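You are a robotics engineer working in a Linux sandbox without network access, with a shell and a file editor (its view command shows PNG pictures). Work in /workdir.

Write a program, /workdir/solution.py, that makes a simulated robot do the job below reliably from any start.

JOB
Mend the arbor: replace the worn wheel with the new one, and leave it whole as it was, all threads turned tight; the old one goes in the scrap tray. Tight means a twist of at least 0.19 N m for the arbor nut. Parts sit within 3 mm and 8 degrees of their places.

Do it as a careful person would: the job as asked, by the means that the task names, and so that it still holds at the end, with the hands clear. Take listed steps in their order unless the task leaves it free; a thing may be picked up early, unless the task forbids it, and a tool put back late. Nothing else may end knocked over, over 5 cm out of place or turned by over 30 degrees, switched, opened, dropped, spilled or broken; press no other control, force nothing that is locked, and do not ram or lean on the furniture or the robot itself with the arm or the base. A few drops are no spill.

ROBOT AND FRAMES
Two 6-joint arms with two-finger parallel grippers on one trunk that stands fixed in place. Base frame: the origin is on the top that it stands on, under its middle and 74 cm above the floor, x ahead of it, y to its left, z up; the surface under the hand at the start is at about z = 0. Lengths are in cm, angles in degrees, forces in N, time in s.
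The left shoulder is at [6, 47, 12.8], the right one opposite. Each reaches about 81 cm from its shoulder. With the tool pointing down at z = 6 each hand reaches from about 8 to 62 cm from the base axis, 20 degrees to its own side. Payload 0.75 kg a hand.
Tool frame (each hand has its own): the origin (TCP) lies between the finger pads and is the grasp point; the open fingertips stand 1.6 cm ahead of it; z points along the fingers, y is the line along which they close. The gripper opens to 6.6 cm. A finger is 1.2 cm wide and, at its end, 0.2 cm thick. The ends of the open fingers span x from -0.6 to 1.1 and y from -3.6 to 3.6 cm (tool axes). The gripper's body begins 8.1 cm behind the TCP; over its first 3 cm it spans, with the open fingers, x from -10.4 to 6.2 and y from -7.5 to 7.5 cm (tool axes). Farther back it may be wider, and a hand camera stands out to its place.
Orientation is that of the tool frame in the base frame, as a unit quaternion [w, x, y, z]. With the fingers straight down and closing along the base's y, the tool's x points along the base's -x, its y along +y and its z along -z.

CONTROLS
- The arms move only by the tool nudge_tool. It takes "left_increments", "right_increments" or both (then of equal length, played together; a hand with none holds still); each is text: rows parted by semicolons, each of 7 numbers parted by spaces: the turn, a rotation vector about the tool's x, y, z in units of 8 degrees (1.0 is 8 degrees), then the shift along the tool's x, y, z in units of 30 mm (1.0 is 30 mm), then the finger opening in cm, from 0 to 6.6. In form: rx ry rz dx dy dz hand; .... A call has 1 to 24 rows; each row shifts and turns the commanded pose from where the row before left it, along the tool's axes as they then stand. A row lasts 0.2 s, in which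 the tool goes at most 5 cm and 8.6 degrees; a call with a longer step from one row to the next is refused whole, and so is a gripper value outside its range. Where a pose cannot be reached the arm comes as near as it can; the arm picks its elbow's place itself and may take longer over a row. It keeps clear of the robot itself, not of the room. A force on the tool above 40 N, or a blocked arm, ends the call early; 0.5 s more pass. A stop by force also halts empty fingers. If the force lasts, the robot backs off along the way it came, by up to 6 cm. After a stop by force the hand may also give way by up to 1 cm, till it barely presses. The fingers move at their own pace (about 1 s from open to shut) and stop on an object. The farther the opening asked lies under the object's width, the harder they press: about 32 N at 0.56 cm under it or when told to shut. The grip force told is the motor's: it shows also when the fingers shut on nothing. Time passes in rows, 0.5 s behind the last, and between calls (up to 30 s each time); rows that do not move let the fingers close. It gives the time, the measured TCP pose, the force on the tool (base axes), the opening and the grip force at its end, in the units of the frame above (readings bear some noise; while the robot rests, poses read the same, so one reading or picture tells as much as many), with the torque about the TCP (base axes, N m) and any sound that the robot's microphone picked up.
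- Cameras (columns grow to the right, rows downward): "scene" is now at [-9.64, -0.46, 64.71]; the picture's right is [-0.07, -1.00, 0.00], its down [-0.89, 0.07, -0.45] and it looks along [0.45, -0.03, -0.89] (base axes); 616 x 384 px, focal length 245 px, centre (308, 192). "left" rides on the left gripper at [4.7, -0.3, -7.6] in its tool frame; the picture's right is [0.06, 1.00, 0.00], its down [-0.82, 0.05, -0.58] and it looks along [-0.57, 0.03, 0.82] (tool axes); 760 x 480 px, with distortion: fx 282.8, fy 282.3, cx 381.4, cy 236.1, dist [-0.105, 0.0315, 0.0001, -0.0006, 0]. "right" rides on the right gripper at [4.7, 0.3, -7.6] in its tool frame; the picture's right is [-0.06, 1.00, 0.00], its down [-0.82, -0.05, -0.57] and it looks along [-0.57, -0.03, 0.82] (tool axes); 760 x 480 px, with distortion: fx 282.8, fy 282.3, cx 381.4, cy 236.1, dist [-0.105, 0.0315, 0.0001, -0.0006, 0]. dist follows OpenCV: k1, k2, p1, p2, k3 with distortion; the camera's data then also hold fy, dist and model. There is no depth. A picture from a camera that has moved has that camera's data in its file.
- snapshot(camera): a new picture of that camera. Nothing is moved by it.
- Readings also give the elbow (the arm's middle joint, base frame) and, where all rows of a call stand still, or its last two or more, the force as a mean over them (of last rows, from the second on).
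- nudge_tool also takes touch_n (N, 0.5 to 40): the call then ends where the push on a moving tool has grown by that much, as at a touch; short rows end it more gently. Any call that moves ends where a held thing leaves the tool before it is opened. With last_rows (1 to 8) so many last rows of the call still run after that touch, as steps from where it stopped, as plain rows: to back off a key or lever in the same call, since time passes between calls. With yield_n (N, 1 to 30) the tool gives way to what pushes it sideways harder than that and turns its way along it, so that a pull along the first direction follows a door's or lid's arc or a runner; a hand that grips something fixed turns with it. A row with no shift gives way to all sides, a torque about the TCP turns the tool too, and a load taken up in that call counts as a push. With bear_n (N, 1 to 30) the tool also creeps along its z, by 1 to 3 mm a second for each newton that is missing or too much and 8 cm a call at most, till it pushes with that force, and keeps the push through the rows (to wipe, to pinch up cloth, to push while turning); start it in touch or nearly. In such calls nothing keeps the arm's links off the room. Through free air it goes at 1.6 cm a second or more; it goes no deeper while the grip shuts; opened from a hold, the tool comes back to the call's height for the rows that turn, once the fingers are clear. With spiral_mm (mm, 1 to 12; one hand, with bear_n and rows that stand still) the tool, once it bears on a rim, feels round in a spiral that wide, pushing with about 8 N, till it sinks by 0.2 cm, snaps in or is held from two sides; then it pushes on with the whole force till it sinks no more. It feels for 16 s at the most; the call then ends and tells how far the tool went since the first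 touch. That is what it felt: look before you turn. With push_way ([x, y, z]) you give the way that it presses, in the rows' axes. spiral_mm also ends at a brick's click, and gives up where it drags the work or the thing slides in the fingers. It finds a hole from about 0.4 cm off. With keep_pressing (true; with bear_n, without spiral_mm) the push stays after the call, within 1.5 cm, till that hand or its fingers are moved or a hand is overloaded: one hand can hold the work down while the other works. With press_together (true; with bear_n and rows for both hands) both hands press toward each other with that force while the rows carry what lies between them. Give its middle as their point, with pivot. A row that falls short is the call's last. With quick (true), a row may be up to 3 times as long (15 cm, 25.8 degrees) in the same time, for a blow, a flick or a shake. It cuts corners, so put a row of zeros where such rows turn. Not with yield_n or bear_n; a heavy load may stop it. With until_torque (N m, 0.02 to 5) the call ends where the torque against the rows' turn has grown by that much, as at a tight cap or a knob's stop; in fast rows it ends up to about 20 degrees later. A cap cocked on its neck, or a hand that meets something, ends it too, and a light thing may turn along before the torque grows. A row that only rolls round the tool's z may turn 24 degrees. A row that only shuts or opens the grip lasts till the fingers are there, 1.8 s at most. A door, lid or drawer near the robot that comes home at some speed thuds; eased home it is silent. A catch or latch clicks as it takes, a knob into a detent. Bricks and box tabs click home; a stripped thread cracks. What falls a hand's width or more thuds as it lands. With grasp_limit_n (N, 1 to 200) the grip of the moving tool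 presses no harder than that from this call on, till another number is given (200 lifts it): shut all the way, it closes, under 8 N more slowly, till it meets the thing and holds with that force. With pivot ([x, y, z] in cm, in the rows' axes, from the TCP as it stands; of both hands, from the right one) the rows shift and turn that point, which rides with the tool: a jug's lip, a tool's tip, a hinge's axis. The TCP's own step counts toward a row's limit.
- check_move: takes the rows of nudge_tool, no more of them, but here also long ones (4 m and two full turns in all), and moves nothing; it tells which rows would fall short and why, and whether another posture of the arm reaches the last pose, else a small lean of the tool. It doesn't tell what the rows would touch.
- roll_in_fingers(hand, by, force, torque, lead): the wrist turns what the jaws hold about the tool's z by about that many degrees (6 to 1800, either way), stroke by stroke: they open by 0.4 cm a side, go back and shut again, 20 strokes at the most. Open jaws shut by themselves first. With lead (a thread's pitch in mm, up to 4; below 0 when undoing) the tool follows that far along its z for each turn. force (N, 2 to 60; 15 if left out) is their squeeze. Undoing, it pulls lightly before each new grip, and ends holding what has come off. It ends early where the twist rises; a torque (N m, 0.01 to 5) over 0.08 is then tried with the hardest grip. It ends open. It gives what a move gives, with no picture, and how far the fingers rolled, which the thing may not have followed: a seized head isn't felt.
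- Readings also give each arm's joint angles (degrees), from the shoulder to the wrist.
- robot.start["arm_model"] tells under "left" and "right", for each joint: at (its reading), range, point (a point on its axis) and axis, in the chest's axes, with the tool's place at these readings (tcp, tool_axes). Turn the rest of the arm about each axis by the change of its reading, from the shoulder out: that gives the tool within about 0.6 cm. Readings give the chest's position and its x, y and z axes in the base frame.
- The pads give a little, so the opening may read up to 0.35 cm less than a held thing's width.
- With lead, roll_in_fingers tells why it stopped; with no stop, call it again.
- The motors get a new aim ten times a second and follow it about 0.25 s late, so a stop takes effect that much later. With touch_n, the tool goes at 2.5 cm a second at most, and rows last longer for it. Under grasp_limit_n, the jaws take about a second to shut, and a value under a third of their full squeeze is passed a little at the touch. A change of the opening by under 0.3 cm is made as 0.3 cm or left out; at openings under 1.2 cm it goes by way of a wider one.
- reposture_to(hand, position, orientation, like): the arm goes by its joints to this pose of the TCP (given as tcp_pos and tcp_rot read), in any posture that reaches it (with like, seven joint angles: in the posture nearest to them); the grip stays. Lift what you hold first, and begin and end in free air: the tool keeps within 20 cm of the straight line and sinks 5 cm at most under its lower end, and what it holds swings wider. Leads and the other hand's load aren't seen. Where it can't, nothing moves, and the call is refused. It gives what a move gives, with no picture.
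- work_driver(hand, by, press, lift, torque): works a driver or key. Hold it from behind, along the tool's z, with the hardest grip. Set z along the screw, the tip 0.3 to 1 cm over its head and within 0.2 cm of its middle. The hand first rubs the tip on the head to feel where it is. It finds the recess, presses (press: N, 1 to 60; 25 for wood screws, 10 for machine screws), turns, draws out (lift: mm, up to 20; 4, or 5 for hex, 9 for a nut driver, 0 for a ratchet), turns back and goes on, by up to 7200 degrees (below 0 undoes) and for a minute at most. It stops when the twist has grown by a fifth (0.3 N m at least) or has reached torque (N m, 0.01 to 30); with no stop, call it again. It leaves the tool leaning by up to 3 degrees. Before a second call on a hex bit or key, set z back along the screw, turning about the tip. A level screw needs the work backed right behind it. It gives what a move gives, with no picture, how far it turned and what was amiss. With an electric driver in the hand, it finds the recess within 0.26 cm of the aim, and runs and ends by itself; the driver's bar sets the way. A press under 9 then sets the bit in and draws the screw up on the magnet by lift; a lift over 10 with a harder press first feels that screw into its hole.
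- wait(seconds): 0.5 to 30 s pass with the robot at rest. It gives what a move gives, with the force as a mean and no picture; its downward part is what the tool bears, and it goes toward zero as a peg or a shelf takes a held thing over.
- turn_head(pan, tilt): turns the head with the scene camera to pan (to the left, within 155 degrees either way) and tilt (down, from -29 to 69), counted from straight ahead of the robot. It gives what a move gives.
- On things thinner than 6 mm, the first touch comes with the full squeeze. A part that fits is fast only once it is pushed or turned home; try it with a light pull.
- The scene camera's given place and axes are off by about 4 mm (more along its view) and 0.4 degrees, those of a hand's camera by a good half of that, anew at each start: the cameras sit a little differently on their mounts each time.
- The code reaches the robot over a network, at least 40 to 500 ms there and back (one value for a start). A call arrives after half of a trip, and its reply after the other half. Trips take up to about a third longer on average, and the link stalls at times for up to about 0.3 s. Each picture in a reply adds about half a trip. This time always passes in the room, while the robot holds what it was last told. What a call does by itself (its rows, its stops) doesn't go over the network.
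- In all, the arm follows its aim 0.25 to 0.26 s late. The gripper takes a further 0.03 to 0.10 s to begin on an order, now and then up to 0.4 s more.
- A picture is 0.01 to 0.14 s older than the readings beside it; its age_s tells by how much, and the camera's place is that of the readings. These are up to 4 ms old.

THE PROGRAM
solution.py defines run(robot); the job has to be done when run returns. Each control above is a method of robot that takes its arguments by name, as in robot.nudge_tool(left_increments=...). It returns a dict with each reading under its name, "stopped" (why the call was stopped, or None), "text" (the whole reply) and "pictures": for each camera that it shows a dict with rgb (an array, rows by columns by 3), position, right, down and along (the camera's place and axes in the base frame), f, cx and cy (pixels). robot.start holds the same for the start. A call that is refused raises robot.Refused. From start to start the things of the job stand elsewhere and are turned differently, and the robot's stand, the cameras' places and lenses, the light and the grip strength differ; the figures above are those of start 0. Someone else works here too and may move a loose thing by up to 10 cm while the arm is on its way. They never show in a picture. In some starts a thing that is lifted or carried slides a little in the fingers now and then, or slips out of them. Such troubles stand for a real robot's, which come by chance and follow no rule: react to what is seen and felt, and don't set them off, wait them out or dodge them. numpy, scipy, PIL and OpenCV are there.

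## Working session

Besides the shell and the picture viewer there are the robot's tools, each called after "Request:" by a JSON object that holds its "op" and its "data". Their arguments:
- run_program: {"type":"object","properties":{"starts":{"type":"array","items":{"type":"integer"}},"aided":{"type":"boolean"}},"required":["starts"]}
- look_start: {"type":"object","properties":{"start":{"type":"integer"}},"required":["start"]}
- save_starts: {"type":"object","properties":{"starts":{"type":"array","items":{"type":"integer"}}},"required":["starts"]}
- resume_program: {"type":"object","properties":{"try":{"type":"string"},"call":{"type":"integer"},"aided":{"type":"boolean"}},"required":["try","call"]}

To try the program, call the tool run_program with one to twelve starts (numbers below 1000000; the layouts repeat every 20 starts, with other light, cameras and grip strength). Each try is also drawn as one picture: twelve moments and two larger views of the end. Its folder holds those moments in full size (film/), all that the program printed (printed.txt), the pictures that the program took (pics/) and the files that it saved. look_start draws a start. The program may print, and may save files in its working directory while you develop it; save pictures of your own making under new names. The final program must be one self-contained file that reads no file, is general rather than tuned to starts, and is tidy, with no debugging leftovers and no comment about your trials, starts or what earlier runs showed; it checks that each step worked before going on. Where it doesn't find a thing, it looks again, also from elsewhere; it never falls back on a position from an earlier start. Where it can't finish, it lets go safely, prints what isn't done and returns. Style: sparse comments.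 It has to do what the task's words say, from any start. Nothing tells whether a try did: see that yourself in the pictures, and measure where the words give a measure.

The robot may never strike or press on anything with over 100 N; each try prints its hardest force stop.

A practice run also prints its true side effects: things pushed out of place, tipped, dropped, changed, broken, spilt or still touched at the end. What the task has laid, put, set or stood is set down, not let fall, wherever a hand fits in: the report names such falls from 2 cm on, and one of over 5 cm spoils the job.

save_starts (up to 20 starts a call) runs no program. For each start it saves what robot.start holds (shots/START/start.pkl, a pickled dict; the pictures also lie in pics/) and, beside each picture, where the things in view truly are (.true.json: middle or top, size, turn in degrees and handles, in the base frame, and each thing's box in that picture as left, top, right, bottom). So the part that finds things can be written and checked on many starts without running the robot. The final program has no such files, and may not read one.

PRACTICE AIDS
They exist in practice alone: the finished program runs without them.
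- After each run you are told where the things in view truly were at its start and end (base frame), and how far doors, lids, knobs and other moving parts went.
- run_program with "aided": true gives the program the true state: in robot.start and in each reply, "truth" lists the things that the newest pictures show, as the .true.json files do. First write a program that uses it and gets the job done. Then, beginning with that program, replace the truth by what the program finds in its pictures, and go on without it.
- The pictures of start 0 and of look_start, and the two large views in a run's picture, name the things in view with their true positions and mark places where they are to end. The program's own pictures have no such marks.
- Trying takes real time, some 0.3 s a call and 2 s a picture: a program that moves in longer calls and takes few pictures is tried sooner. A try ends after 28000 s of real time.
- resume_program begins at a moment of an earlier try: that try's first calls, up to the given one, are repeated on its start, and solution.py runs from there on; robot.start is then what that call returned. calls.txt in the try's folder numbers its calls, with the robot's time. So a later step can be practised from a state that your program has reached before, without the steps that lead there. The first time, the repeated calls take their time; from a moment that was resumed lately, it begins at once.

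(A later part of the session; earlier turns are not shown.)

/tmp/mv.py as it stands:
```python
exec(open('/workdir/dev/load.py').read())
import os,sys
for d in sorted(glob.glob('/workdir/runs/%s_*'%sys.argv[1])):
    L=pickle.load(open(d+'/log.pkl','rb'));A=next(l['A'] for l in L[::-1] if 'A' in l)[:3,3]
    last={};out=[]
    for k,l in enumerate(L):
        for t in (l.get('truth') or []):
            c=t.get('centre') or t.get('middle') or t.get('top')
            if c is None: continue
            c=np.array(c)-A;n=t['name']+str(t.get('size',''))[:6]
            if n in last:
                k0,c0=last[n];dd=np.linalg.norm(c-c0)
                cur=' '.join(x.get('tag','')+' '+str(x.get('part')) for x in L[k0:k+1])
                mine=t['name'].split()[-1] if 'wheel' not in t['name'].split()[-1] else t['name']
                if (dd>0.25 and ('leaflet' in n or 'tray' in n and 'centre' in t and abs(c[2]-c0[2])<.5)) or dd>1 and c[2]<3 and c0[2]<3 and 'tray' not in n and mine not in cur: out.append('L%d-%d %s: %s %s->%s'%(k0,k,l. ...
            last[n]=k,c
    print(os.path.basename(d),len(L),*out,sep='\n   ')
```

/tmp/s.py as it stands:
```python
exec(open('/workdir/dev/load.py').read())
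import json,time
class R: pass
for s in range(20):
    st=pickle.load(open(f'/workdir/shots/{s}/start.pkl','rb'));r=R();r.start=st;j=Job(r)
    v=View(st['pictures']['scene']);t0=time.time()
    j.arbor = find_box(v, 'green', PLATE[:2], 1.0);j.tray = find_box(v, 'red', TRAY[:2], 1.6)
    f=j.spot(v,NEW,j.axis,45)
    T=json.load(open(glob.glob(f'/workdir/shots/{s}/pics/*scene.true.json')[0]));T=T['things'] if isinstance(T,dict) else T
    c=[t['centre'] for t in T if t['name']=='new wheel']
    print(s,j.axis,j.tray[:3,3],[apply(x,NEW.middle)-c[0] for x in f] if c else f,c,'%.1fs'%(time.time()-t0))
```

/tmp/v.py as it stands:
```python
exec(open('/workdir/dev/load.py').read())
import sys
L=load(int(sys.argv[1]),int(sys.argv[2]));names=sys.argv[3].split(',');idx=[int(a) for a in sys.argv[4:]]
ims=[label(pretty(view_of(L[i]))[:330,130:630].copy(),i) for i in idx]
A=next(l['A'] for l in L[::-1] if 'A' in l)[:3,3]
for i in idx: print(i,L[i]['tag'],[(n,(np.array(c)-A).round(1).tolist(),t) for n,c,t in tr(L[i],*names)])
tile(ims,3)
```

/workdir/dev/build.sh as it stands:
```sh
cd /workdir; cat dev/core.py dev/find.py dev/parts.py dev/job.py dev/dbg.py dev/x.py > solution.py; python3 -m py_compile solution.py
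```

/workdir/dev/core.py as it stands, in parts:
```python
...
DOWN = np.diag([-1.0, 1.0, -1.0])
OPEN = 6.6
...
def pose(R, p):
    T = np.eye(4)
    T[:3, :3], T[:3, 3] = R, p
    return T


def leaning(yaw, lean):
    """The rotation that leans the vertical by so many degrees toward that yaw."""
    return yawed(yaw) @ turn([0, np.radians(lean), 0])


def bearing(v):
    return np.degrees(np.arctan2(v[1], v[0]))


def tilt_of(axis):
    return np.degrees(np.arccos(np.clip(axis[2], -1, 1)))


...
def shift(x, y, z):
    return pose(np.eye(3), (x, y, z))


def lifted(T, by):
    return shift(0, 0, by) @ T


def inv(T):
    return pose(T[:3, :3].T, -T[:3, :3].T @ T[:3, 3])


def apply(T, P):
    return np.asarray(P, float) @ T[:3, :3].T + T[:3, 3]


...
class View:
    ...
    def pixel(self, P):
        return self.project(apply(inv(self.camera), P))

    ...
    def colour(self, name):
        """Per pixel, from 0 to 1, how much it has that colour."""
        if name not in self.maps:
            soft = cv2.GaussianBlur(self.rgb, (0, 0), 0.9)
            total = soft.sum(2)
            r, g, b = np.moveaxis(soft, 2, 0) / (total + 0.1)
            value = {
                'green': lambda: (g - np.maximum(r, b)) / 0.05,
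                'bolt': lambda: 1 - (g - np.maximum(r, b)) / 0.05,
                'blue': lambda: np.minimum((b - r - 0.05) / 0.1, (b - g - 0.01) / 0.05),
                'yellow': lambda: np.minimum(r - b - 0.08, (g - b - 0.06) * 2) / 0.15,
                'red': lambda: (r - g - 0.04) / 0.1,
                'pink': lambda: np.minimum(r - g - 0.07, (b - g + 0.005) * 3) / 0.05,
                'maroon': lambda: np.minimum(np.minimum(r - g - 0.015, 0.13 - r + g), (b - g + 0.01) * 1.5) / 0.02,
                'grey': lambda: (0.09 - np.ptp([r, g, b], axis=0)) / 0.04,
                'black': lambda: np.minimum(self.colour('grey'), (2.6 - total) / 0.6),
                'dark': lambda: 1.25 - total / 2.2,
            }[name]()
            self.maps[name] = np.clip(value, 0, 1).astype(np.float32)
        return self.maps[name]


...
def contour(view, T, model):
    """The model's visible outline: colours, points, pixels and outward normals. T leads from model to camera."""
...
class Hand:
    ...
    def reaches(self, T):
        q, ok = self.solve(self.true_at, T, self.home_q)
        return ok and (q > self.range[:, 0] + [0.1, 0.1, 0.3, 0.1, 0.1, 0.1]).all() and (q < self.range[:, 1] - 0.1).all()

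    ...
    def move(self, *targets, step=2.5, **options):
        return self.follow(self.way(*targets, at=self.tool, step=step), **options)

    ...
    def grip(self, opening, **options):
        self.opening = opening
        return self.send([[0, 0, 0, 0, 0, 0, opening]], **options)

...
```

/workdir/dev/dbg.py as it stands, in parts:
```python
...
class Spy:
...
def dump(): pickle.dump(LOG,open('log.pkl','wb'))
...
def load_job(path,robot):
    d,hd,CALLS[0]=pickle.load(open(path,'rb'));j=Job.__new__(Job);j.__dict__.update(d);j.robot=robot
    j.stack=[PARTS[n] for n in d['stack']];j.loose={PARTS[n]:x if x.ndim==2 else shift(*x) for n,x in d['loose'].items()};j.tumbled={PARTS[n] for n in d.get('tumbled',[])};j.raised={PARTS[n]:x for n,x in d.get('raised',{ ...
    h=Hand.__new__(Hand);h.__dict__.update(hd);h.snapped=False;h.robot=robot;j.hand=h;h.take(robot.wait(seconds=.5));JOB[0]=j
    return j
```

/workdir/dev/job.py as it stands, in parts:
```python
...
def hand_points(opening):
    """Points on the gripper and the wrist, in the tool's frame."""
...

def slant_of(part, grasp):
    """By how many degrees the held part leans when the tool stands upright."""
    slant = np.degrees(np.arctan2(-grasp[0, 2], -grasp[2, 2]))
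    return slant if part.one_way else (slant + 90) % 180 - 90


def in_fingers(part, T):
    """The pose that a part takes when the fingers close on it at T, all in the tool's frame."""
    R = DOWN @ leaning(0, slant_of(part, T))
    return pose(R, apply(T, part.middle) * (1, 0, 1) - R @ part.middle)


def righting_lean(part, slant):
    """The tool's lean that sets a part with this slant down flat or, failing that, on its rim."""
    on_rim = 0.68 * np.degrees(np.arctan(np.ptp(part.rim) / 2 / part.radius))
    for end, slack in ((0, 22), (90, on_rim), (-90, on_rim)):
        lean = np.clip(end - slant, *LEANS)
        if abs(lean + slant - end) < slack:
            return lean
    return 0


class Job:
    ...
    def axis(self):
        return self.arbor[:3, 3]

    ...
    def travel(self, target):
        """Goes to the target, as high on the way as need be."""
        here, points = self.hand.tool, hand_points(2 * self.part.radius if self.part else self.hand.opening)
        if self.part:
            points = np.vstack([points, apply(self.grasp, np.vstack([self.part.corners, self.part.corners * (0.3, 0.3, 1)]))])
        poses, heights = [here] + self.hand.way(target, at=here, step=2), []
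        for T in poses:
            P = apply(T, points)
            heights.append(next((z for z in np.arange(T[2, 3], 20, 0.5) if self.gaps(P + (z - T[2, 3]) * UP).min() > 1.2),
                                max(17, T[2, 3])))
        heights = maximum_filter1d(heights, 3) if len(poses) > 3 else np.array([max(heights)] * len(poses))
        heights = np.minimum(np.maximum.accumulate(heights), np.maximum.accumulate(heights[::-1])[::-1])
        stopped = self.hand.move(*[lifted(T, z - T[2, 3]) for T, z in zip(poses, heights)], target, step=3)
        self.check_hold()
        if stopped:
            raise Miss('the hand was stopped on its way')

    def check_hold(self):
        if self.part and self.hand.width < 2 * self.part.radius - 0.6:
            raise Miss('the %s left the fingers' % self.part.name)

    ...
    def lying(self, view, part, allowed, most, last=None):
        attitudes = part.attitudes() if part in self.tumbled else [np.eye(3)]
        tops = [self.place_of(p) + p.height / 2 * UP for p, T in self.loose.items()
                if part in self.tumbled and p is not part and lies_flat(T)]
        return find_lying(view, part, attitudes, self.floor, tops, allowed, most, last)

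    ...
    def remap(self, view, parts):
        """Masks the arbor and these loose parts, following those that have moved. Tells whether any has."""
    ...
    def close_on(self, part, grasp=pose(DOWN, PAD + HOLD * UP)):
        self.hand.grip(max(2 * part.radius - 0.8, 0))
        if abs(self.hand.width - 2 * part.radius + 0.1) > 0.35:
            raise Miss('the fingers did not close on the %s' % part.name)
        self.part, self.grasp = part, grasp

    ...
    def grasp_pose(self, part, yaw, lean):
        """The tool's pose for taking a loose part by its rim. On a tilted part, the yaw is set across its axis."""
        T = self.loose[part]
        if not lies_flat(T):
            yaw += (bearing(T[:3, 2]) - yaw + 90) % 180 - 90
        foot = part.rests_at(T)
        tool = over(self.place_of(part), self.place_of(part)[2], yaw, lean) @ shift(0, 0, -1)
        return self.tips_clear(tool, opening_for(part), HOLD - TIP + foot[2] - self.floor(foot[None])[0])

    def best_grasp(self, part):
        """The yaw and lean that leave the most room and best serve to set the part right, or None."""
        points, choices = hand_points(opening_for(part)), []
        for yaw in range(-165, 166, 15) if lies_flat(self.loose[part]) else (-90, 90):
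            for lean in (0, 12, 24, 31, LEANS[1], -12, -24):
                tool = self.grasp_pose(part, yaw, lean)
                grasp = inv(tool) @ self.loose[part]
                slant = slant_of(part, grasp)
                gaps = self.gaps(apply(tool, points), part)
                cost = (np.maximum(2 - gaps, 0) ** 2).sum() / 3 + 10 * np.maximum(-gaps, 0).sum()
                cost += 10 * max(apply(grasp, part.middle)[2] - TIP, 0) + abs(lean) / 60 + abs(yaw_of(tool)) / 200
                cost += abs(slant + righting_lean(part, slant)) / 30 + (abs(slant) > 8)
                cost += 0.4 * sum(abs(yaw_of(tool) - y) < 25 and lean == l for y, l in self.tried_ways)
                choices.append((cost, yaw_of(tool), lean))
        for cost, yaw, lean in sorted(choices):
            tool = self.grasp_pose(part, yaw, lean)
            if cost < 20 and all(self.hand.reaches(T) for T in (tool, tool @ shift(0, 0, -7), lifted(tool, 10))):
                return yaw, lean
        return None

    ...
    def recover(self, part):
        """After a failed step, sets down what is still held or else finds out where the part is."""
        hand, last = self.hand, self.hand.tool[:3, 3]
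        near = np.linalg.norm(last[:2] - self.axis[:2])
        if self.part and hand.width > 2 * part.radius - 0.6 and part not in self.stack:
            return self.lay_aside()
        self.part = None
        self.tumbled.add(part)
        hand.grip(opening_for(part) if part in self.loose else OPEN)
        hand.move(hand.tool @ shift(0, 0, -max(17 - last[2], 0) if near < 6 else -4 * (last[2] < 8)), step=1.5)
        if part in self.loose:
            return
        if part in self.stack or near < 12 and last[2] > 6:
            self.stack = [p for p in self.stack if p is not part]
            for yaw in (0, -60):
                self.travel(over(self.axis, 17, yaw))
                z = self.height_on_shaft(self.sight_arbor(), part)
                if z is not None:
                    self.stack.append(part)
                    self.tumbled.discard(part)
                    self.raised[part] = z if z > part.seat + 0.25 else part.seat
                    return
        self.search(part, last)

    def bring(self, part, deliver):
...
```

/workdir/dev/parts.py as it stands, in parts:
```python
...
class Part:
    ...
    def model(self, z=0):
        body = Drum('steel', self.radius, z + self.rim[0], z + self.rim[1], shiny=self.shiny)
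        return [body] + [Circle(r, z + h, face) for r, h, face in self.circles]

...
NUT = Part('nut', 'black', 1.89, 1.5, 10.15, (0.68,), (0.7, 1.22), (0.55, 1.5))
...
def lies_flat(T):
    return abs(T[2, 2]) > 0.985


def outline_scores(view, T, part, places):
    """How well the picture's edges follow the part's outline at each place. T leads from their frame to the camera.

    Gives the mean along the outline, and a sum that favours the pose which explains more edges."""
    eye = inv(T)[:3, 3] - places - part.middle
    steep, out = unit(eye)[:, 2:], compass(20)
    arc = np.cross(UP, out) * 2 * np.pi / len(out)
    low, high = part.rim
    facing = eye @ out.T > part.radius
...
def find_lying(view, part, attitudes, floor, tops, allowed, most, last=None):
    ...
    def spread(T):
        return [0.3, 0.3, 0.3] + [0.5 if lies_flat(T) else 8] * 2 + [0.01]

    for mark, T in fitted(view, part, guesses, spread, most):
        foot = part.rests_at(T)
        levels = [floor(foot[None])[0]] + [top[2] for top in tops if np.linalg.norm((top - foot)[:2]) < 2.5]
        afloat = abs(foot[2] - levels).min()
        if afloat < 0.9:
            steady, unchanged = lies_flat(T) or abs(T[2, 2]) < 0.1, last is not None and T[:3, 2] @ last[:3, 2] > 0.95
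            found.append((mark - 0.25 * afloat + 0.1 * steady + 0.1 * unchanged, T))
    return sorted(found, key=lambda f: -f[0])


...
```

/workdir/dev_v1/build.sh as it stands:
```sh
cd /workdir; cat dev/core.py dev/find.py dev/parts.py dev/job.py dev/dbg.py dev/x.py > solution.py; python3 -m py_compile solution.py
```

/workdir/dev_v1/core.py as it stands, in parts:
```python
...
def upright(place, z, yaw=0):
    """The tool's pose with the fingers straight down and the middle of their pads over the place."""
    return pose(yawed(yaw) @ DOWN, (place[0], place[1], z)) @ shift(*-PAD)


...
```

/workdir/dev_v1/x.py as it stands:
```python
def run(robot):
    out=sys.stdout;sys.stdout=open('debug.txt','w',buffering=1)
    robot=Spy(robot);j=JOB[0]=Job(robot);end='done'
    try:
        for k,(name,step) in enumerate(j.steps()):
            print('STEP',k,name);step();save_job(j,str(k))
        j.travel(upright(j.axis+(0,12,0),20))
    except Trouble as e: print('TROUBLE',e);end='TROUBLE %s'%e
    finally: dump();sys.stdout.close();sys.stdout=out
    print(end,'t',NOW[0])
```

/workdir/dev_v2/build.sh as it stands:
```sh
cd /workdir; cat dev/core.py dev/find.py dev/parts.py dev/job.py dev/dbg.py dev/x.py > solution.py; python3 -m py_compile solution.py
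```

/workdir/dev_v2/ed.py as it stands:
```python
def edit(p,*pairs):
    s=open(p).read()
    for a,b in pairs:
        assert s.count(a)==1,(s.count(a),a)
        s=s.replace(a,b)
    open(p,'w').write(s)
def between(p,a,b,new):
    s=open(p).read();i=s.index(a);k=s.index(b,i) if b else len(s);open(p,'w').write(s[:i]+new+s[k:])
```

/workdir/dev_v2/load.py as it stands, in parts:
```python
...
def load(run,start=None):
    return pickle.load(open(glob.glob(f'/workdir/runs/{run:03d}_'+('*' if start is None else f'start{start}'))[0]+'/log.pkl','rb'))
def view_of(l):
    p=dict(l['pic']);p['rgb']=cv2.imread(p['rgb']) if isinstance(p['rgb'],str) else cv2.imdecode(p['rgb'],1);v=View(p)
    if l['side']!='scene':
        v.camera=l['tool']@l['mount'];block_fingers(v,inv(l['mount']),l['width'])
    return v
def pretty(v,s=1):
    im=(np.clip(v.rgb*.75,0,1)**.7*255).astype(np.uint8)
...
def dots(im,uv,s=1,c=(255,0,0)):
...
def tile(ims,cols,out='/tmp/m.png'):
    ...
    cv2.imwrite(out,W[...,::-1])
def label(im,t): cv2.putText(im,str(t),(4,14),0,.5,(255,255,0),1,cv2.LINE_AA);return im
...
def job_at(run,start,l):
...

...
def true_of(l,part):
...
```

```bash
cd /workdir && cp dev/x_drop.py dev/x.py && sh dev/build.sh && python3 -m pyflakes solution.py 2>/dev/null | head; python3 /tmp/mv.py 024 | cut -c1-150 | head -50
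```

```text
024_start40
   102
   L50-51 approach cap: new wheel [-12.7   6.2]->[-11.1  13.5]
   L55-56 recover nut: thread cap [ 0.2 13. ]->[-2.5 14.9]
024_start41
   207
   L71-77 approach spacer: thread cap [-8.2 12.3]->[-7.4 13.5]
024_start42
   139
   L58-59 fetch nut: leaflet [21.6 18. ]->[22. 18.]
024_start44
   105
   L19-20 search blue wheel: thread cap [ 0.9 13.3]->[ 2.4 16.1]
   L88-89 approach cap: leaflet [21.4  5.1]->[22.8  4.7]
024_start47
   138
   L81-82 recover worn wheel: scrap tray [ -0.1 -20.4]->[ -0.1 -20.7]
024_start49
   159
024_start50
   97
   L13-14 recover nut: thread cap [ 0.3 12.6]->[13.7  9.2]
024_start53
   97
   L28-30 recover worn wheel: scrap tray [  0.1 -19.6]->[  0.1 -20.2]
```

Request:
{"op": "run_program", "data": {"starts": [40,41,43,45,46,48,51,52], "aided": true}}

```text
start 40: the program ran to its end; ended at 1415 s after 770 calls; force stops 0; side effects: none; picture: runs/025_start40/film.png
truly, at the start (base frame, cm): new wheel middle [9.7, 16.3, 0.8], turned 22.0 degrees; blue wheel middle [22.0, 10.0, 8.5], turned -90.0 degrees; arbor flange middle [22.0, 10.0, 9.6], turned -90.0 degrees; arbor nut middle [22.0, 10.0, 10.9], turned -90.0 degrees; thread cap middle [22.0, 10.0, 12.7], turned -90.0 degrees; worn wheel middle [22.0, 10.0, 5.2], turned -90.0 degrees; scrap tray top [22.0, -10.0, 0.4], turned -90.0 degrees; scrap tray middle [22.0, -10.0, 1.4], turned -90.0 degrees; leaflet middle [54.9, 2.7, 13.3], turned -80.0 degrees
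truly, at the end (base frame, cm): new wheel middle [22.1, 10.0, 5.2], turned 37.0 degrees; blue wheel middle [22.0, 10.0, 8.5], turned -90.0 degrees; arbor flange middle [22.0, 10.0, 9.6], turned 105.0 degrees; arbor nut middle [22.0, 10.0, 10.9], turned -53.0 degrees; thread cap middle [22.0, 10.0, 12.7], turned -115.0 degrees; worn wheel middle [22.7, -10.0, 1.2], turned 86.0 degrees; scrap tray top [22.0, -10.0, 0.4], turned -90.0 degrees; scrap tray middle [22.0, -10.0, 1.4], turned -90.0 degrees; leaflet middle [54.9, 2.7, 13.3], turned -80.0 degrees
dropped the cap; trying again | dropped the nut; trying again | dropped the flange; trying again | dropped the worn wheel; trying again | dropped the flange; trying again | the nut left the fingers; trying again | dropped the nut; trying again | the nut left the fingers; trying again t 1414.6

start 41: the program ran to its end; ended at 993 s after 682 calls; force stops 0; side effects: none; picture: runs/025_start41/film.png
truly, at the start (base frame, cm): new wheel middle [20.2, 21.8, 0.8], turned 167.0 degrees; wheel spacer middle [22.0, 5.0, 6.9], turned -90.0 degrees; blue wheel middle [22.0, 5.0, 8.5], turned -90.0 degrees; arbor flange middle [22.0, 5.0, 9.6], turned -90.0 degrees; arbor nut middle [22.0, 5.0, 10.9], turned -90.0 degrees; thread cap middle [22.0, 5.0, 12.7], turned -90.0 degrees; worn wheel middle [22.0, 5.0, 5.2], turned -90.0 degrees; scrap tray top [22.0, -15.0, 0.4], turned -90.0 degrees; scrap tray middle [22.0, -15.0, 1.4], turned -90.0 degrees; leaflet middle [49.2, 4.9, 13.3], turned -89.0 degrees
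truly, at the end (base frame, cm): arbor flange middle [22.0, 5.0, 3.9], turned -90.0 degrees; new wheel middle [22.0, 5.0, 5.2], turned 165.0 degrees; wheel spacer middle [22.0, 5.0, 6.9], turned -130.0 degrees; blue wheel middle [22.0, 5.0, 8.5], turned -79.0 degrees; arbor flange middle [22.0, 5.0, 9.6], turned -90.0 degrees; arbor nut middle [22.0, 5.0, 10.9], turned -146.0 degrees; thread cap middle [22.0, 5.0, 12.7], turned -63.0 degrees; worn wheel middle [22.9, -14.6, 1.2], turned 162.0 degrees; scrap tray top [22.0, -15.0, 0.4], turned -90.0 degrees; leaflet middle [49.2, 4.9, 13.3], turned -89.0 degrees; scrap tray middle [22.0, -15.0, 1.4], turned -90.0 degrees
dropped the cap; trying again | dropped the spacer; trying again | dropped the worn wheel; trying again | dropped the spacer; trying again | the spacer left the fingers; trying again | dropped the cap; trying again t 993.2

start 43: the program ran to its end; ended at 762 s after 520 calls; force stops 0; side effects: none; picture: runs/025_start43/film.png
truly, at the start (base frame, cm): new wheel middle [5.2, 13.1, 0.8], turned -67.0 degrees; blue wheel middle [22.0, 10.0, 8.5], turned -90.0 degrees; arbor flange middle [22.0, 10.0, 9.6], turned -90.0 degrees; arbor nut middle [22.0, 10.0, 10.9], turned -90.0 degrees; thread cap middle [22.0, 10.0, 12.7], turned -90.0 degrees; worn wheel middle [22.0, 10.0, 5.2], turned -90.0 degrees; scrap tray top [22.0, -10.0, 0.4], turned -90.0 degrees; scrap tray middle [22.0, -10.0, 1.4], turned -90.0 degrees; leaflet middle [51.3, 11.6, 13.3], turned -79.0 degrees
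truly, at the end (base frame, cm): new wheel middle [22.0, 10.0, 5.2], turned -67.0 degrees; blue wheel middle [22.0, 10.0, 8.5], turned -89.0 degrees; arbor flange middle [22.0, 10.0, 9.6], turned -78.0 degrees; arbor nut middle [22.0, 10.0, 10.9], turned -22.0 degrees; thread cap middle [22.0, 10.0, 12.7], turned -89.0 degrees; worn wheel middle [22.8, -10.4, 1.2], turned -176.0 degrees; scrap tray top [22.0, -10.0, 0.4], turned -90.0 degrees; leaflet middle [51.3, 11.6, 13.3], turned -79.0 degrees; scrap tray middle [22.0, -10.0, 1.4], turned -90.0 degrees
dropped the cap; trying again | dropped the flange; trying again | dropped the spacer; trying again | dropped the nut; trying again t 762.1

start 45: the program ran to its end; ended at 1079 s after 606 calls; force stops 0; side effects: none; picture: runs/025_start45/film.png
truly, at the start (base frame, cm): new wheel middle [30.0, 22.4, 0.8], turned -174.0 degrees; blue wheel middle [22.0, 10.0, 8.5], turned -90.0 degrees; arbor flange middle [22.0, 10.0, 9.6], turned -90.0 degrees; arbor nut middle [22.0, 10.0, 10.9], turned -90.0 degrees; thread cap middle [22.0, 10.0, 12.7], turned -90.0 degrees; worn wheel middle [22.0, 10.0, 5.2], turned -90.0 degrees; scrap tray top [22.0, -10.0, 0.4], turned -90.0 degrees; scrap tray middle [22.0, -10.0, 1.4], turned -90.0 degrees; leaflet middle [50.9, 17.5, 13.3], turned -101.0 degrees
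truly, at the end (base frame, cm): arbor flange middle [22.0, 9.9, 3.9], turned -90.0 degrees; new wheel middle [22.0, 10.0, 5.2], turned 119.0 degrees; wheel spacer middle [22.0, 10.0, 6.9], turned -84.0 degrees; blue wheel middle [22.0, 10.0, 8.5], turned -90.0 degrees; arbor flange middle [22.0, 10.0, 9.6], turned -159.0 degrees; arbor nut middle [22.0, 10.0, 10.9], turned -70.0 degrees; thread cap middle [22.0, 10.0, 12.7], turned 76.0 degrees; worn wheel middle [22.8, -10.5, 1.2], turned 180.0 degrees; scrap tray top [22.0, -10.0, 0.4], turned -90.0 degrees; leaflet middle [50.9, 17.5, 13.3], turned -101.0 degrees; scrap tray middle [22.0, -10.0, 1.4], turned -90.0 degrees
dropped the spacer; trying again | dropped the new wheel; trying again | dropped the flange; trying again | dropped the nut; trying again | dropped the cap; trying again t 1078.8

start 46: the program ran to its end; ended at 1062 s after 602 calls; force stops 0; side effects: none; picture: runs/025_start46/film.png
truly, at the start (base frame, cm): new wheel middle [16.3, 19.9, 0.8], turned -47.0 degrees; blue wheel middle [27.0, 10.0, 8.5], turned -90.0 degrees; arbor flange middle [27.0, 10.0, 9.6], turned -90.0 degrees; arbor nut middle [27.0, 10.0, 10.9], turned -90.0 degrees; thread cap middle [27.0, 10.0, 12.7], turned -90.0 degrees; worn wheel middle [27.0, 10.0, 5.2], turned -90.0 degrees; scrap tray top [27.0, -10.0, 0.4], turned -90.0 degrees; scrap tray middle [27.0, -10.0, 1.4], turned -90.0 degrees; leaflet middle [52.2, 7.4, 13.3], turned -92.0 degrees
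truly, at the end (base frame, cm): arbor flange middle [27.0, 10.0, 3.9], turned -89.0 degrees; new wheel middle [27.0, 10.0, 5.2], turned -47.0 degrees; wheel spacer middle [27.1, 10.0, 6.9], turned -89.0 degrees; blue wheel middle [27.0, 10.1, 8.5], turned -90.0 degrees; arbor flange middle [27.0, 10.0, 9.6], turned -65.0 degrees; arbor nut middle [27.0, 10.0, 10.9], turned -162.0 degrees; thread cap middle [27.0, 10.0, 12.7], turned -72.0 degrees; worn wheel middle [27.6, -10.5, 1.2], turned -133.0 degrees; scrap tray top [27.0, -10.1, 0.4], turned -90.0 degrees; leaflet middle [52.2, 7.4, 13.3], turned -92.0 degrees; scrap tray middle [27.0, -10.1, 1.4], turned -90.0 degrees
dropped the nut; trying again | dropped the flange; trying again | dropped the spacer; trying again | dropped the worn wheel; trying again | dropped the cap; trying again t 1061.6

start 48: the program ran to its end; ended at 995 s after 580 calls; force stops 0; side effects: none; picture: runs/025_start48/film.png
truly, at the start (base frame, cm): new wheel middle [12.2, 23.8, 0.8], turned -9.0 degrees; blue wheel middle [22.0, 10.0, 8.5], turned -90.0 degrees; arbor flange middle [22.0, 10.0, 9.6], turned -90.0 degrees; arbor nut middle [22.0, 10.0, 10.9], turned -90.0 degrees; thread cap middle [22.0, 10.0, 12.7], turned -90.0 degrees; worn wheel middle [22.0, 10.0, 5.2], turned -90.0 degrees; scrap tray top [22.0, -10.0, 0.4], turned -90.0 degrees; scrap tray middle [22.0, -10.0, 1.4], turned -90.0 degrees; leaflet middle [49.9, 5.3, 13.3], turned -74.0 degrees
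truly, at the end (base frame, cm): new wheel middle [22.0, 10.0, 5.2], turned -11.0 degrees; blue wheel middle [22.0, 10.0, 8.5], turned -104.0 degrees; arbor flange middle [22.0, 10.1, 9.6], turned -90.0 degrees; arbor nut middle [22.0, 10.0, 10.9], turned 16.0 degrees; thread cap middle [22.0, 10.0, 12.7], turned -138.0 degrees; worn wheel middle [22.4, -10.7, 1.2], turned -165.0 degrees; scrap tray top [22.0, -10.2, 0.4], turned -91.0 degrees; leaflet middle [49.9, 5.3, 13.3], turned -74.0 degrees; scrap tray middle [22.0, -10.2, 1.4], turned -91.0 degrees
dropped the cap; trying again | dropped the nut; trying again | dropped the worn wheel; trying again | dropped the cap; trying again t 995.3

start 51: the program ran to its end; ended at 994 s after 620 calls; force stops 0; side effects: none; picture: runs/025_start51/film.png
truly, at the start (base frame, cm): new wheel middle [33.9, 23.6, 0.8], turned -130.0 degrees; blue wheel middle [27.0, 10.0, 8.5], turned -90.0 degrees; arbor flange middle [27.0, 10.0, 9.6], turned -90.0 degrees; arbor nut middle [27.0, 10.0, 10.9], turned -90.0 degrees; thread cap middle [27.0, 10.0, 12.7], turned -90.0 degrees; worn wheel middle [27.0, 10.0, 5.2], turned -90.0 degrees; scrap tray top [27.0, -10.0, 0.4], turned -90.0 degrees; scrap tray middle [27.0, -10.0, 1.4], turned -90.0 degrees; leaflet middle [56.4, 17.7, 13.3], turned -98.0 degrees
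truly, at the end (base frame, cm): arbor flange middle [27.0, 10.0, 3.9], turned -90.0 degrees; new wheel middle [27.0, 10.0, 5.2], turned 45.0 degrees; wheel spacer middle [27.1, 10.0, 6.9], turned -91.0 degrees; blue wheel middle [27.0, 10.0, 8.5], turned -118.0 degrees; arbor flange middle [27.0, 10.0, 9.6], turned -75.0 degrees; arbor nut middle [27.0, 10.0, 10.9], turned 21.0 degrees; thread cap middle [27.0, 10.0, 12.7], turned -15.0 degrees; worn wheel middle [28.1, -10.6, 1.2], turned -180.0 degrees; scrap tray top [27.0, -10.0, 0.4], turned -90.0 degrees; leaflet middle [56.4, 17.7, 13.3], turned -98.0 degrees; scrap tray middle [27.0, -10.0, 1.4], turned -90.0 degrees
dropped the cap; trying again | dropped the new wheel; trying again | dropped the blue wheel; trying again | dropped the nut; trying again | dropped the cap; trying again t 993.9

start 52: the program ran to its end; ended at 782 s after 221 calls; force stops 0; side effects: none; picture: runs/025_start52/film.png
truly, at the start (base frame, cm): new wheel middle [28.5, 28.3, 0.8], turned 59.0 degrees; blue wheel middle [22.0, 10.0, 8.5], turned -90.0 degrees; arbor flange middle [22.0, 10.0, 9.6], turned -90.0 degrees; arbor nut middle [22.0, 10.0, 10.9], turned -90.0 degrees; thread cap middle [22.0, 10.0, 12.7], turned -90.0 degrees; worn wheel middle [22.0, 10.0, 5.2], turned -90.0 degrees; scrap tray top [22.0, -10.0, 0.4], turned -90.0 degrees; scrap tray middle [22.0, -10.0, 1.4], turned -90.0 degrees; leaflet middle [52.0, 28.0, 13.3], turned -100.0 degrees
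truly, at the end (base frame, cm): new wheel middle [28.5, 28.3, 0.8], turned 59.0 degrees; blue wheel middle [22.0, 10.0, 8.5], turned -90.0 degrees; arbor flange middle [22.0, 10.0, 9.6], turned -90.0 degrees; arbor nut middle [22.0, 15.1, 3.4], turned 97.0 degrees; thread cap middle [22.6, 22.8, 0.8], turned -90.0 degrees; worn wheel middle [22.0, 10.0, 5.2], turned -90.0 degrees; scrap tray top [22.0, -10.0, 0.4], turned -90.0 degrees; leaflet middle [52.0, 28.0, 13.3], turned -100.0 degrees; scrap tray middle [22.0, -10.0, 1.4], turned -90.0 degrees
dropped the nut; trying again | Stopped: the nut is not found where it can be taken. Not done: take the nut off; take the flange off t 782.5
```

```bash
cd /workdir && sed -n '/DROP/,$p' runs/025_start52/debug.txt | grep -v "sighted\|^     #" | cut -c1-190 | head -50; python3 /tmp/v.py 25 52 nut 13 14 15 16 17 18
```

```text
DROP nut
  !! set_down  dropped the nut
  !! park  dropped the nut
dropped the nut; trying again
      height_on_shaft L11 nut None
      height_on_shaft L12 nut None
      find_lying L13 nut 1.23 c0 [ -6.09 -19.32   1.96] t87/-0 | 1.14 c0 [ -4.2  -12.88   2.02] t142/92 | 1.14 c0 [-3.41  6.69  1.81] t90/90
      find_lying L14 nut 1.20 c0 [  3.83 -12.82   1.85] t151/86 | 1.12 c0 [  3.7  -12.48   2.19] t150/89 | 1.07 c0 [ -4.04 -12.58   2.13] t151/87
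      find_lying L15 nut 0.88 c0 [ 4.03 17.9   1.77] t93/3
      find_lying L16 nut 1.26 c0 [-0.19  5.08  3.34] t90/-172 | 1.14 c0 [-5.41 -3.43  3.39] t89/-2 | 1.07 c0 [ -6.21 -23.78   1.93] t93/13
      find_lying L17 nut 1.31 c0 [-3.17  6.71  1.89] t88/-89 | 1.30 c0 [-3.21  6.74  1.9 ] t92/91 | 1.16 c0 [ -2.54 -12.83   2.02] t139/91
      find_lying L18 nut 1.55 c0 [-0.17  5.05  3.29] t91/-174 | 1.54 c0 [-0.16  5.05  3.28] t91/-176 | 1.51 c0 [-0.29  5.07  3.43] t91/-172
      find_lying L19 nut 1.19 c0 [ 5.94 16.25  1.87] t87/90 | 1.13 c0 [ -4.89 -20.19   2.22] t93/-15 | 1.12 c0 [ -4.15 -12.89   2.01] t142/89
      find_lying L20 nut 1.15 c0 [ -4.08 -12.88   1.82] t150/92 | 1.14 c0 [ -4.02 -12.71   1.98] t150/92 | 0.92 c0 [2.65 6.35 3.39] t93/-76
      find_lying L21 nut 1.71 c0 [ 6.08 17.57  2.54] t0/42 | 1.59 c0 [ 6.65 18.24  1.34] t17/-109 | 1.59 c0 [ 6.64 18.27  1.34] t16/-88
      find_lying L22 nut 1.83 c0 [ 5.68 17.84  2.56] t0/-56 | 1.76 c0 [ 6.53 18.25  1.33] t18/-139 | 1.75 c0 [ 6.45 18.28  1.38] t21/-179
      find_lying L23 nut 1.19 c0 [-2.9   6.63  1.9 ] t86/-91 | 1.17 c0 [ -2.5  -11.38   1.73] t52/-91 | 1.16 c0 [ -2.52 -11.29   1.79] t129/88
      find_lying L24 nut 1.52 c0 [-0.16  5.04  3.31] t92/-176 | 1.52 c0 [-0.18  5.04  3.33] t91/-171 | 1.52 c0 [-0.16  5.04  3.32] t91/-174
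      find_lying L25 nut 
      find_lying L26 nut 1.48 c0 [ -3.38 -26.72   1.65] t135/85 | 1.18 c0 [ -3.35 -27.04   1.65] t53/-91 | 1.14 c0 [ -3.5  -26.3    2.05] t139/96
      find_lying L27 nut 1.37 c0 [ -2.38 -26.67   1.58] t138/91 | 1.19 c0 [ -2.76 -12.56   1.93] t85/93 | 1.18 c0 [ -2.75 -12.57   1.94] t95/-86
      find_lying L28 nut 1.03 c0 [ 5.06 20.77  1.92] t97/-59 | 1.03 c0 [-5.09 -1.03  3.4 ] t83/-22 | 1.02 c0 [-5.12  5.16  3.44] t93/-17
      find_lying L29 nut 0.97 c0 [-2.04  2.31  3.42] t91/-32 | 0.94 c0 [ 4.49 20.45  1.94] t88/-33 | 0.92 c0 [-1.89  2.58  3.32] t87/-48
      find_lying L30 nut 
      find_lying L31 nut 0.99 c0 [ 6.48 21.57  1.74] t85/-104 | 0.97 c0 [ 6.09 21.58  1.75] t86/-93 | 0.95 c0 [ 5.48 21.57  1.94] t88/-69
      find_lying L32 nut 
      find_lying L33 nut 1.10 c0 [ 9.63 65.93  1.9 ] t92/77 | 0.96 c0 [-2.6  93.73  2.13] t96/-176 | 0.89 c1 [-13.3   47.33   1.9 ] t91/-103
      find_lying L34 nut 0.81 c0 [ 5.56 94.13  2.23] t92/-176 | 0.80 c0 [ 5.56 94.12  2.22] t89/4
      find_lying L35 nut 1.09 c1 [-22.33  45.49   1.88] t87/-61 | 1.09 c0 [-20.8   45.7    1.57] t133/158 | 1.09 c1 [-22.23  45.39   1.87] t93/-48
      best_grasp L35 nut None
    approach nut #183 t497 [-19.13  62.25  21.81] z [ 0.5 -0.3] yaw 0 F [ 1.5 -4.8 -2.9] T [-0.18, 0.08, 0.02] w 6.56 g 0.1
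      best_grasp L35 nut None
    approach nut #183 t497 [-19.13  62.25  21.81] z [ 0.5 -0.3] yaw 0 F [ 1.5 -4.8 -2.9] T [-0.18, 0.08, 0.02] w 6.56 g 0.1
      find_lying L36 nut 1.02 c0 [13.48 94.39  2.33] t87/-174 | 0.97 c0 [13.49 94.34  2.32] t93/6 | 0.65 c0 [13.46 93.69  2.24] t86/-177
      find_lying L37 nut 1.26 c0 [ -4.14 -12.65   2.04] t147/88 | 1.01 c0 [ -4.1  -12.69   2.  ] t33/-91 | 1.00 c0 [ -4.15 -12.78   1.89] t31/-90
      find_lying L38 nut 1.26 c0 [  4.14 -12.55   2.15] t147/88 | 1.05 c0 [ -3.64 -12.51   2.17] t147/94 | 1.04 c0 [  4.15 -12.7    1.98] t33/-91
      find_lying L39 nut 1.65 c0 [-0.12  5.17  3.33] t90/-172 | 1.63 c0 [-0.09  5.15  3.29] t90/-173 | 1.26 c0 [-0.13  5.17  3.34] t90/8
      best_grasp L39 nut None
    approach nut #192 t571 [-19.2    8.04  21.68] z [0.5 0.4] yaw -110 F [ 0.9  3.9 -2.3] T [0.23, 0.04, -0.01] w 6.56 g 0.1
      find_lying L40 nut 1.16 c0 [  4.72 -12.57   2.06] t146/101 | 0.96 c0 [  4.69 -12.6    2.04] t144/105 | 0.90 c0 [5.42 4.67 3.36] t93/174
      find_lying L41 nut 1.31 c0 [ -4.24 -12.44   1.81] t92/-81 | 1.26 c0 [  3.27 -12.46   1.79] t89/-78 | 1.13 c0 [ -0.13 -12.45   1.78] t89/-77
      find_lying L42 nut 1.35 c0 [  3.77 -12.39   1.77] t92/-94 | 1.26 c0 [  1.7  -12.38   1.81] t92/-94 | 1.24 c0 [  0.62 -12.32   1.92] t92/-96
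      find_lying L43 nut 1.07 c0 [ 5.51 21.23  1.9 ] t91/-78 | 1.05 c0 [ 4.52 20.54  1.89] t90/-45 | 1.00 c0 [-4.75 -0.46  3.32] t93/-13
      best_grasp L43 nut [-145.   31.]
      >> #201 left hand out of reach, approached as far as the arm can: row 16 (row 16: the arm would meet the robot's body; short by 0.5 cm and 1.0 degrees)
      find_lying L44 nut 
      find_lying L44 nut 0.73 c0 [-23.52  43.66   1.87] t87/132 | 0.70 c0 [-23.3   43.74   1.97] t91/-50 | 0.64 c0 [-26.81  31.2    1.87] t96/90
    approach nut #202 t649 [-30.19  35.37  11.42] z [20.1 16.7] yaw -140 F [2.8 0.  0.8] T [0.04, -0.2, -0.06] w 6.56 g 0.0
      find_lying L45 nut 1.17 c0 [ 6.65 21.47  1.85] t89/-102 | 1.03 c0 [ 4.9  20.83  1.94] t95/-40 | 1.00 c0 [ 6.15 21.3   1.92] t90/-85
      find_lying L46 nut 1.16 c0 [ 4.72 21.    1.93] t85/-50 | 1.09 c0 [ 4.72 20.97  1.94] t87/-47 | 0.99 c0 [-21.15  -2.22   1.23] t155/83
13 search nut [('arbor nut', [-0.4, 5.2, 3.4], 90)]
14 search nut [('arbor nut', [-0.4, 5.2, 3.4], 90)]
15 search nut [('arbor nut', [-0.4, 5.2, 3.4], 90)]
16 search nut [('arbor nut', [-0.4, 5.2, 3.4], 90)]
17 search nut [('arbor nut', [-0.4, 5.2, 3.4], 90)]
18 search nut [('arbor nut', [-0.4, 5.2, 3.4], 90)]
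```

View /tmp/m.png

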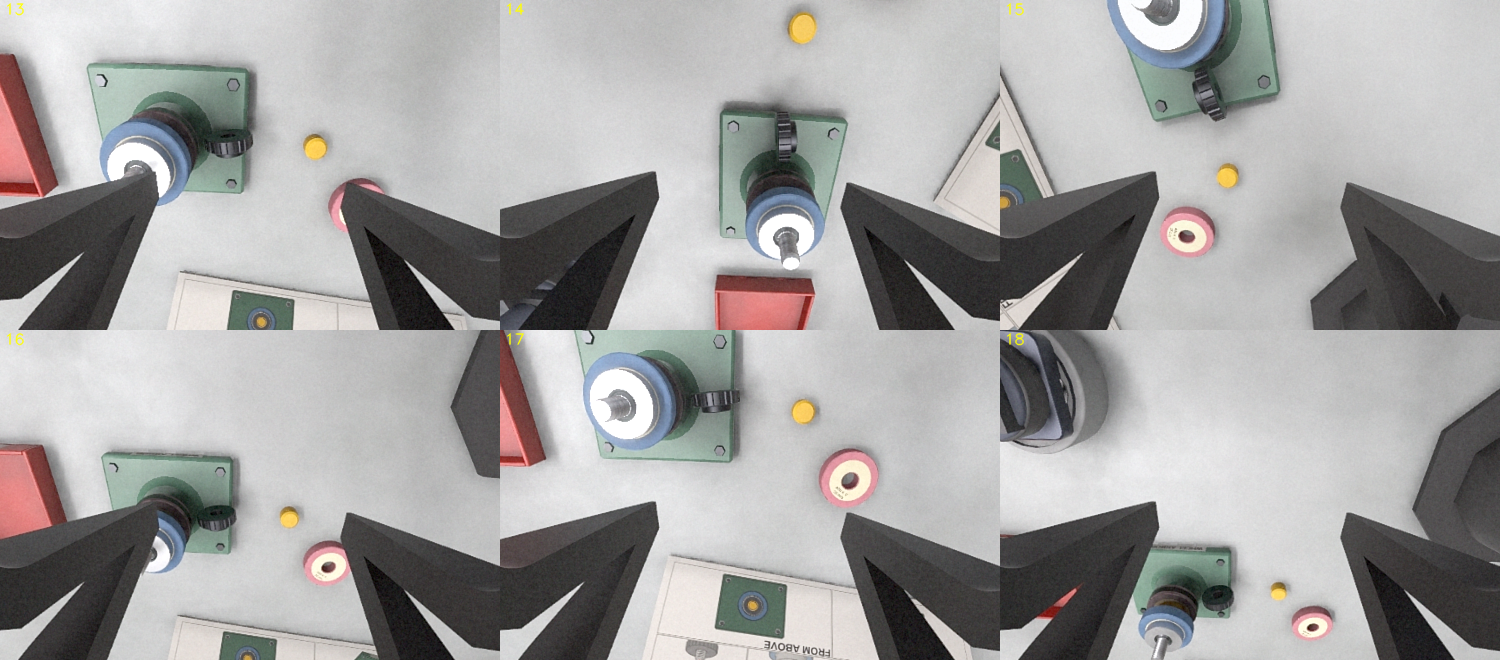

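```bash
cd /workdir && cat > /tmp/a.py <<'EOF'
exec(open('/workdir/dev/load.py').read())
L=load(25,52);ims=[]
for k in (13,14,15,16,17,18,24,39):
    l=L[k];j=job_at(25,52,l);v=view_of(l);c=np.array(true_of(l,NUT)['centre']);j.tumbled={NUT};j.loose.pop(NUT,None)
    j.remap(v,list(j.loose))
    R=j.lying(v,NUT,lambda P:np.linalg.norm((P-c)[:,:2],axis=1)<2,10)
    T=R[0][1] if R else pose(leaning(180,90),c-leaning(180,90)@NUT.middle)
    mask=np.zeros_like(v.blocked);cv2.fillConvexPoly(mask,cv2.convexHull(np.int32(v.pixel(apply(T,NUT.corners)))),1);m=mask>v.blocked
    px=v.rgb[m];print(k,R and '%.2f t%.0f/%.0f'%(R[0][0],tilt_of(T[:3,2]),bearing(T[:3,2])),'black %.2f'%v.colour('black')[m].mean(),'rgb',px.mean(0),'total',np.percentile(px.sum(1),[10,50,90]),m.sum()/mask.sum())
    u=v.pixel(c[None])[0];s=int(4*283/np.linalg.norm(c-v.camera[:3,3]));im=pretty(v);im[v.blocked>0]//=2
    dots(im,contour(v,inv(v.camera)@T,NUT.model())[2][::3])
    ims.append(label(cv2.resize(cv2.getRectSubPix(im,(2*s,2*s),tuple(map(float,u))),(300,300),interpolation=cv2.INTER_CUBIC),k))
    P=v.pixel(j.axis+np.array([[4,0,1.45],[-4,0,1.45],[0,-5,1.45]]));print('    plate',v.rgb[np.int32(np.clip(P[:,1],0,479)),np.int32(np.clip(P[:,0],0,759))].sum(1))
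tile(ims,4)
EOF
python3 /tmp/a.py
```

```text
13 0.85 t92/6 black 0.70 rgb [0.18 0.2  0.2 ] total [0.27 0.46 1.09] 1.0
    plate [1.4  2.4  2.26]
14 [] black 0.91 rgb [0.24 0.25 0.26] total [0.3  0.6  1.49] 1.0
    plate [2.36 2.21 4.23]
15 [] black 0.88 rgb [0.25 0.26 0.26] total [0.35 0.64 1.55] 1.0
    plate [3.87 2.01 1.91]
16 1.26 t90/-172 black 0.55 rgb [0.14 0.17 0.16] total [0.19 0.34 1.03] 1.0
    plate [1.34 2.17 2.38]
17 0.97 t93/92 black 0.90 rgb [0.32 0.35 0.34] total [0.41 0.99 1.61] 1.0
    plate [2.48 2.37 4.55]
18 1.55 t91/-174 black 0.51 rgb [0.11 0.13 0.13] total [0.14 0.28 0.72] 1.0
    plate [0.25 1.99 2.11]
24 1.52 t92/-176 black 0.46 rgb [0.1  0.13 0.12] total [0.14 0.28 0.68] 1.0
    plate [0.31 1.91 2.06]
39 1.65 t90/-172 black 0.52 rgb [0.13 0.15 0.15] total [0.17 0.31 0.93] 1.0
    plate [0.25 2.12 2.07]
```

View /tmp/m.png

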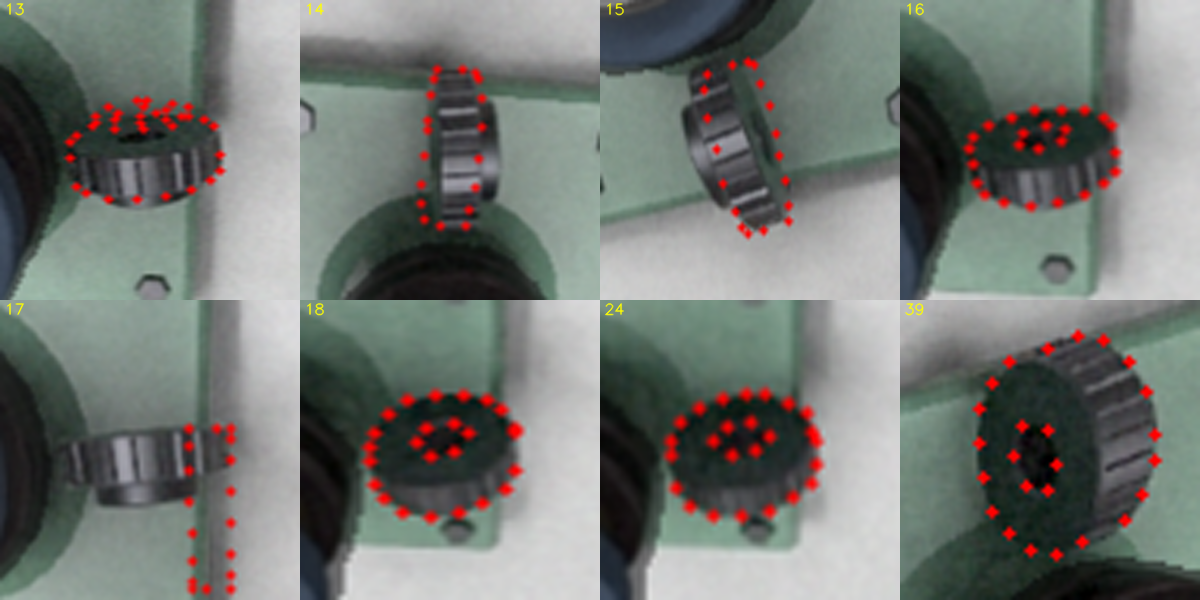

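```bash
cd /workdir && cat > /tmp/e8.py <<'EOF'
exec(open('dev/ed.py').read())
edit('dev/core.py',("'black': lambda: np.minimum(self.colour('grey'), (2.6 - total) / 0.6),","'black': lambda: np.maximum(np.minimum(self.colour('grey'), (2.6 - total) / 0.6), (0.6 - total) / 0.2),"))
edit('dev/job.py',
('''def slant_of(part, grasp):
    """By how many degrees the held part leans when the tool stands upright."""
    slant = np.degrees(np.arctan2(-grasp[0, 2], -grasp[2, 2]))
''','''def by_faces(grasp):
    """Tells whether the fingers meet a part's faces, not its rim. A grasp is the part's pose in the tool's frame."""
    return abs(grasp[1, 2]) > 0.75


def span_of(part, grasp):
    return part.height if by_faces(grasp) else 2 * part.radius


def slant_of(part, grasp):
    """By how many degrees the held part leans when the tool stands upright."""
    slant = 90 if by_faces(grasp) else np.degrees(np.arctan2(-grasp[0, 2], -grasp[2, 2]))
'''),
("    R = DOWN @ leaning(0, slant_of(part, T))\n","    R = T[:3, :3] if by_faces(T) else DOWN @ leaning(0, slant_of(part, T))\n"),
("hand_points(2 * self.part.radius if self.part else self.hand.opening)","hand_points(self.hand.width if self.part else self.hand.opening)"),
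('''    def check_hold(self):
        if self.part and self.hand.width < 2 * self.part.radius - 0.6:
''','''    def holds(self):
        return self.part is not None and self.hand.width > span_of(self.part, self.grasp) - 0.6

    def check_hold(self):
        if self.part and not self.holds():
'''),
("        if self.part and hand.width > 2 * part.radius - 0.6 and part not in self.stack:","        if self.holds() and part not in self.stack:"),
('''        if self.part:
            self.check_hold()
            camera, view.camera''','''        self.check_hold()
        if self.part and not by_faces(self.grasp):
            camera, view.camera'''),
('''        self.hand.grip(max(2 * part.radius - 0.8, 0))
        if abs(self.hand.width - 2 * part.radius + 0.1) > 0.35:''','''        span = span_of(part, grasp)
        self.hand.grip(span - 0.8)
        if abs(self.hand.width - span + 0.1) > 0.35:'''),
('''"""The tool's pose for taking a loose part by its rim. On a tilted part, the yaw is set across its axis."""''','''"""The tool's pose for taking a loose part. On a tilted part, the yaw is set square to its axis."""'''),
("            yaw += (bearing(T[:3, 2]) - yaw + 90) % 180 - 90\n","            sector = 90 if on_rim(T) else 180\n            yaw += (bearing(T[:3, 2]) - yaw + sector / 2) % sector - sector / 2\n"),
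("        for yaw in range(-165, 166, 15) if lies_flat(self.loose[part]) else (-90, 90):",
 "        T = self.loose[part]\n        for yaw in range(-165, 166, 15) if lies_flat(T) else bearing(T[:3, 2]) + np.arange(0, 360, 90 if on_rim(T) else 180):"),
("                grasp = inv(tool) @ self.loose[part]\n","                grasp = inv(tool) @ T\n"),
("all(self.hand.reaches(T) for T in (tool, tool @ shift(0, 0, -7), lifted(tool, 10)))","all(map(self.hand.reaches, (tool, tool @ shift(0, 0, -7), lifted(tool, 10))))"),
("    on_rim = 0.68 * np.degrees(np.arctan(np.ptp(part.rim) / 2 / part.radius))\n    for end, slack in ((0, 22), (90, on_rim), (-90, on_rim)):",
 "    sway = 0.68 * np.degrees(np.arctan(np.ptp(part.rim) / 2 / part.radius))\n    for end, slack in ((0, 22), (90, sway), (-90, sway)):"),
)
edit('dev/parts.py',
("def outline_scores(","def on_rim(T):\n    return abs(T[2, 2]) < 0.17\n\n\ndef outline_scores("),
("lies_flat(T) or abs(T[2, 2]) < 0.1,","lies_flat(T) or on_rim(T),"))
EOF
python3 /tmp/e8.py; grep -n -B2 -A3 "DROP" runs/025_start52/debug.txt | cut -c1-150
cat > dev/x_res.py <<'EOF'

_steps=Job.steps
def run(robot):
    out=sys.stdout;sys.stdout=open('debug.txt','w',buffering=1)
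    robot=Spy(robot);j=load_job(STATE,robot)
    try: go(j)
    except Trouble as e: print('Stopped',e)
    finally: dump();sys.stdout.close();sys.stdout=out
    print(' | '.join(l.strip()[:100] for l in open('debug.txt') if 'trying again' in l or l.startswith(('Stopped','The hand'))),'t',NOW[0])
EOF
sed -n 55,62p runs/025_start52/calls.txt | cut -c1-100
```

```text
43-    draw_off  #128 t179 [-0.09 -0.13 16.54] z [-0.  -0.1] yaw 85 F [ 0.5 -1.9 -6.5] T [-0.19, -0.12, 0.04] w 3.56 g 30.2
44-      free_place L10 [-5.5 13.   0. ] 0 lean 0
45:DROP nut
46-     #129 t182 [-3.12  6.73 12.29] z [ 0.2 -0.9] yaw 40 F [ 3.1 -7.4 -1.1] T [0.09, 0.13, 0.08] w 0 g 0.2
47-  !! set_down  dropped the nut
48-     #129 t182 [-3.12  6.73 12.29] z [ 0.2 -0.9] yaw 40 F [ 3.1 -7.4 -1.1] T [0.09, 0.13, 0.08] w 0 g 0.2
55 72.1 s nudge_tool
56 72.9 s nudge_tool
57 73.8 s nudge_tool
58 74.6 s nudge_tool
59 76.3 s nudge_tool
60 78.9 s nudge_tool
61 79.9 s nudge_tool
62 82.7 s nudge_tool
```

```bash
cd /workdir && (cat dev/x_res.py; cat <<'EOF'
STATE='/workdir/runs/025_start52/state_1.pkl'
def go(j):
    j.stack.remove(NUT);j.tumbled.add(NUT);j.hand.opening=OPEN;j.hand.slack=np.zeros(6)
    j.hand.move(lifted(j.hand.tool,5))
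    j.bring(NUT,j.park)
EOF
) > dev/x.py; sh dev/build.sh
```

```text
(no output)
```

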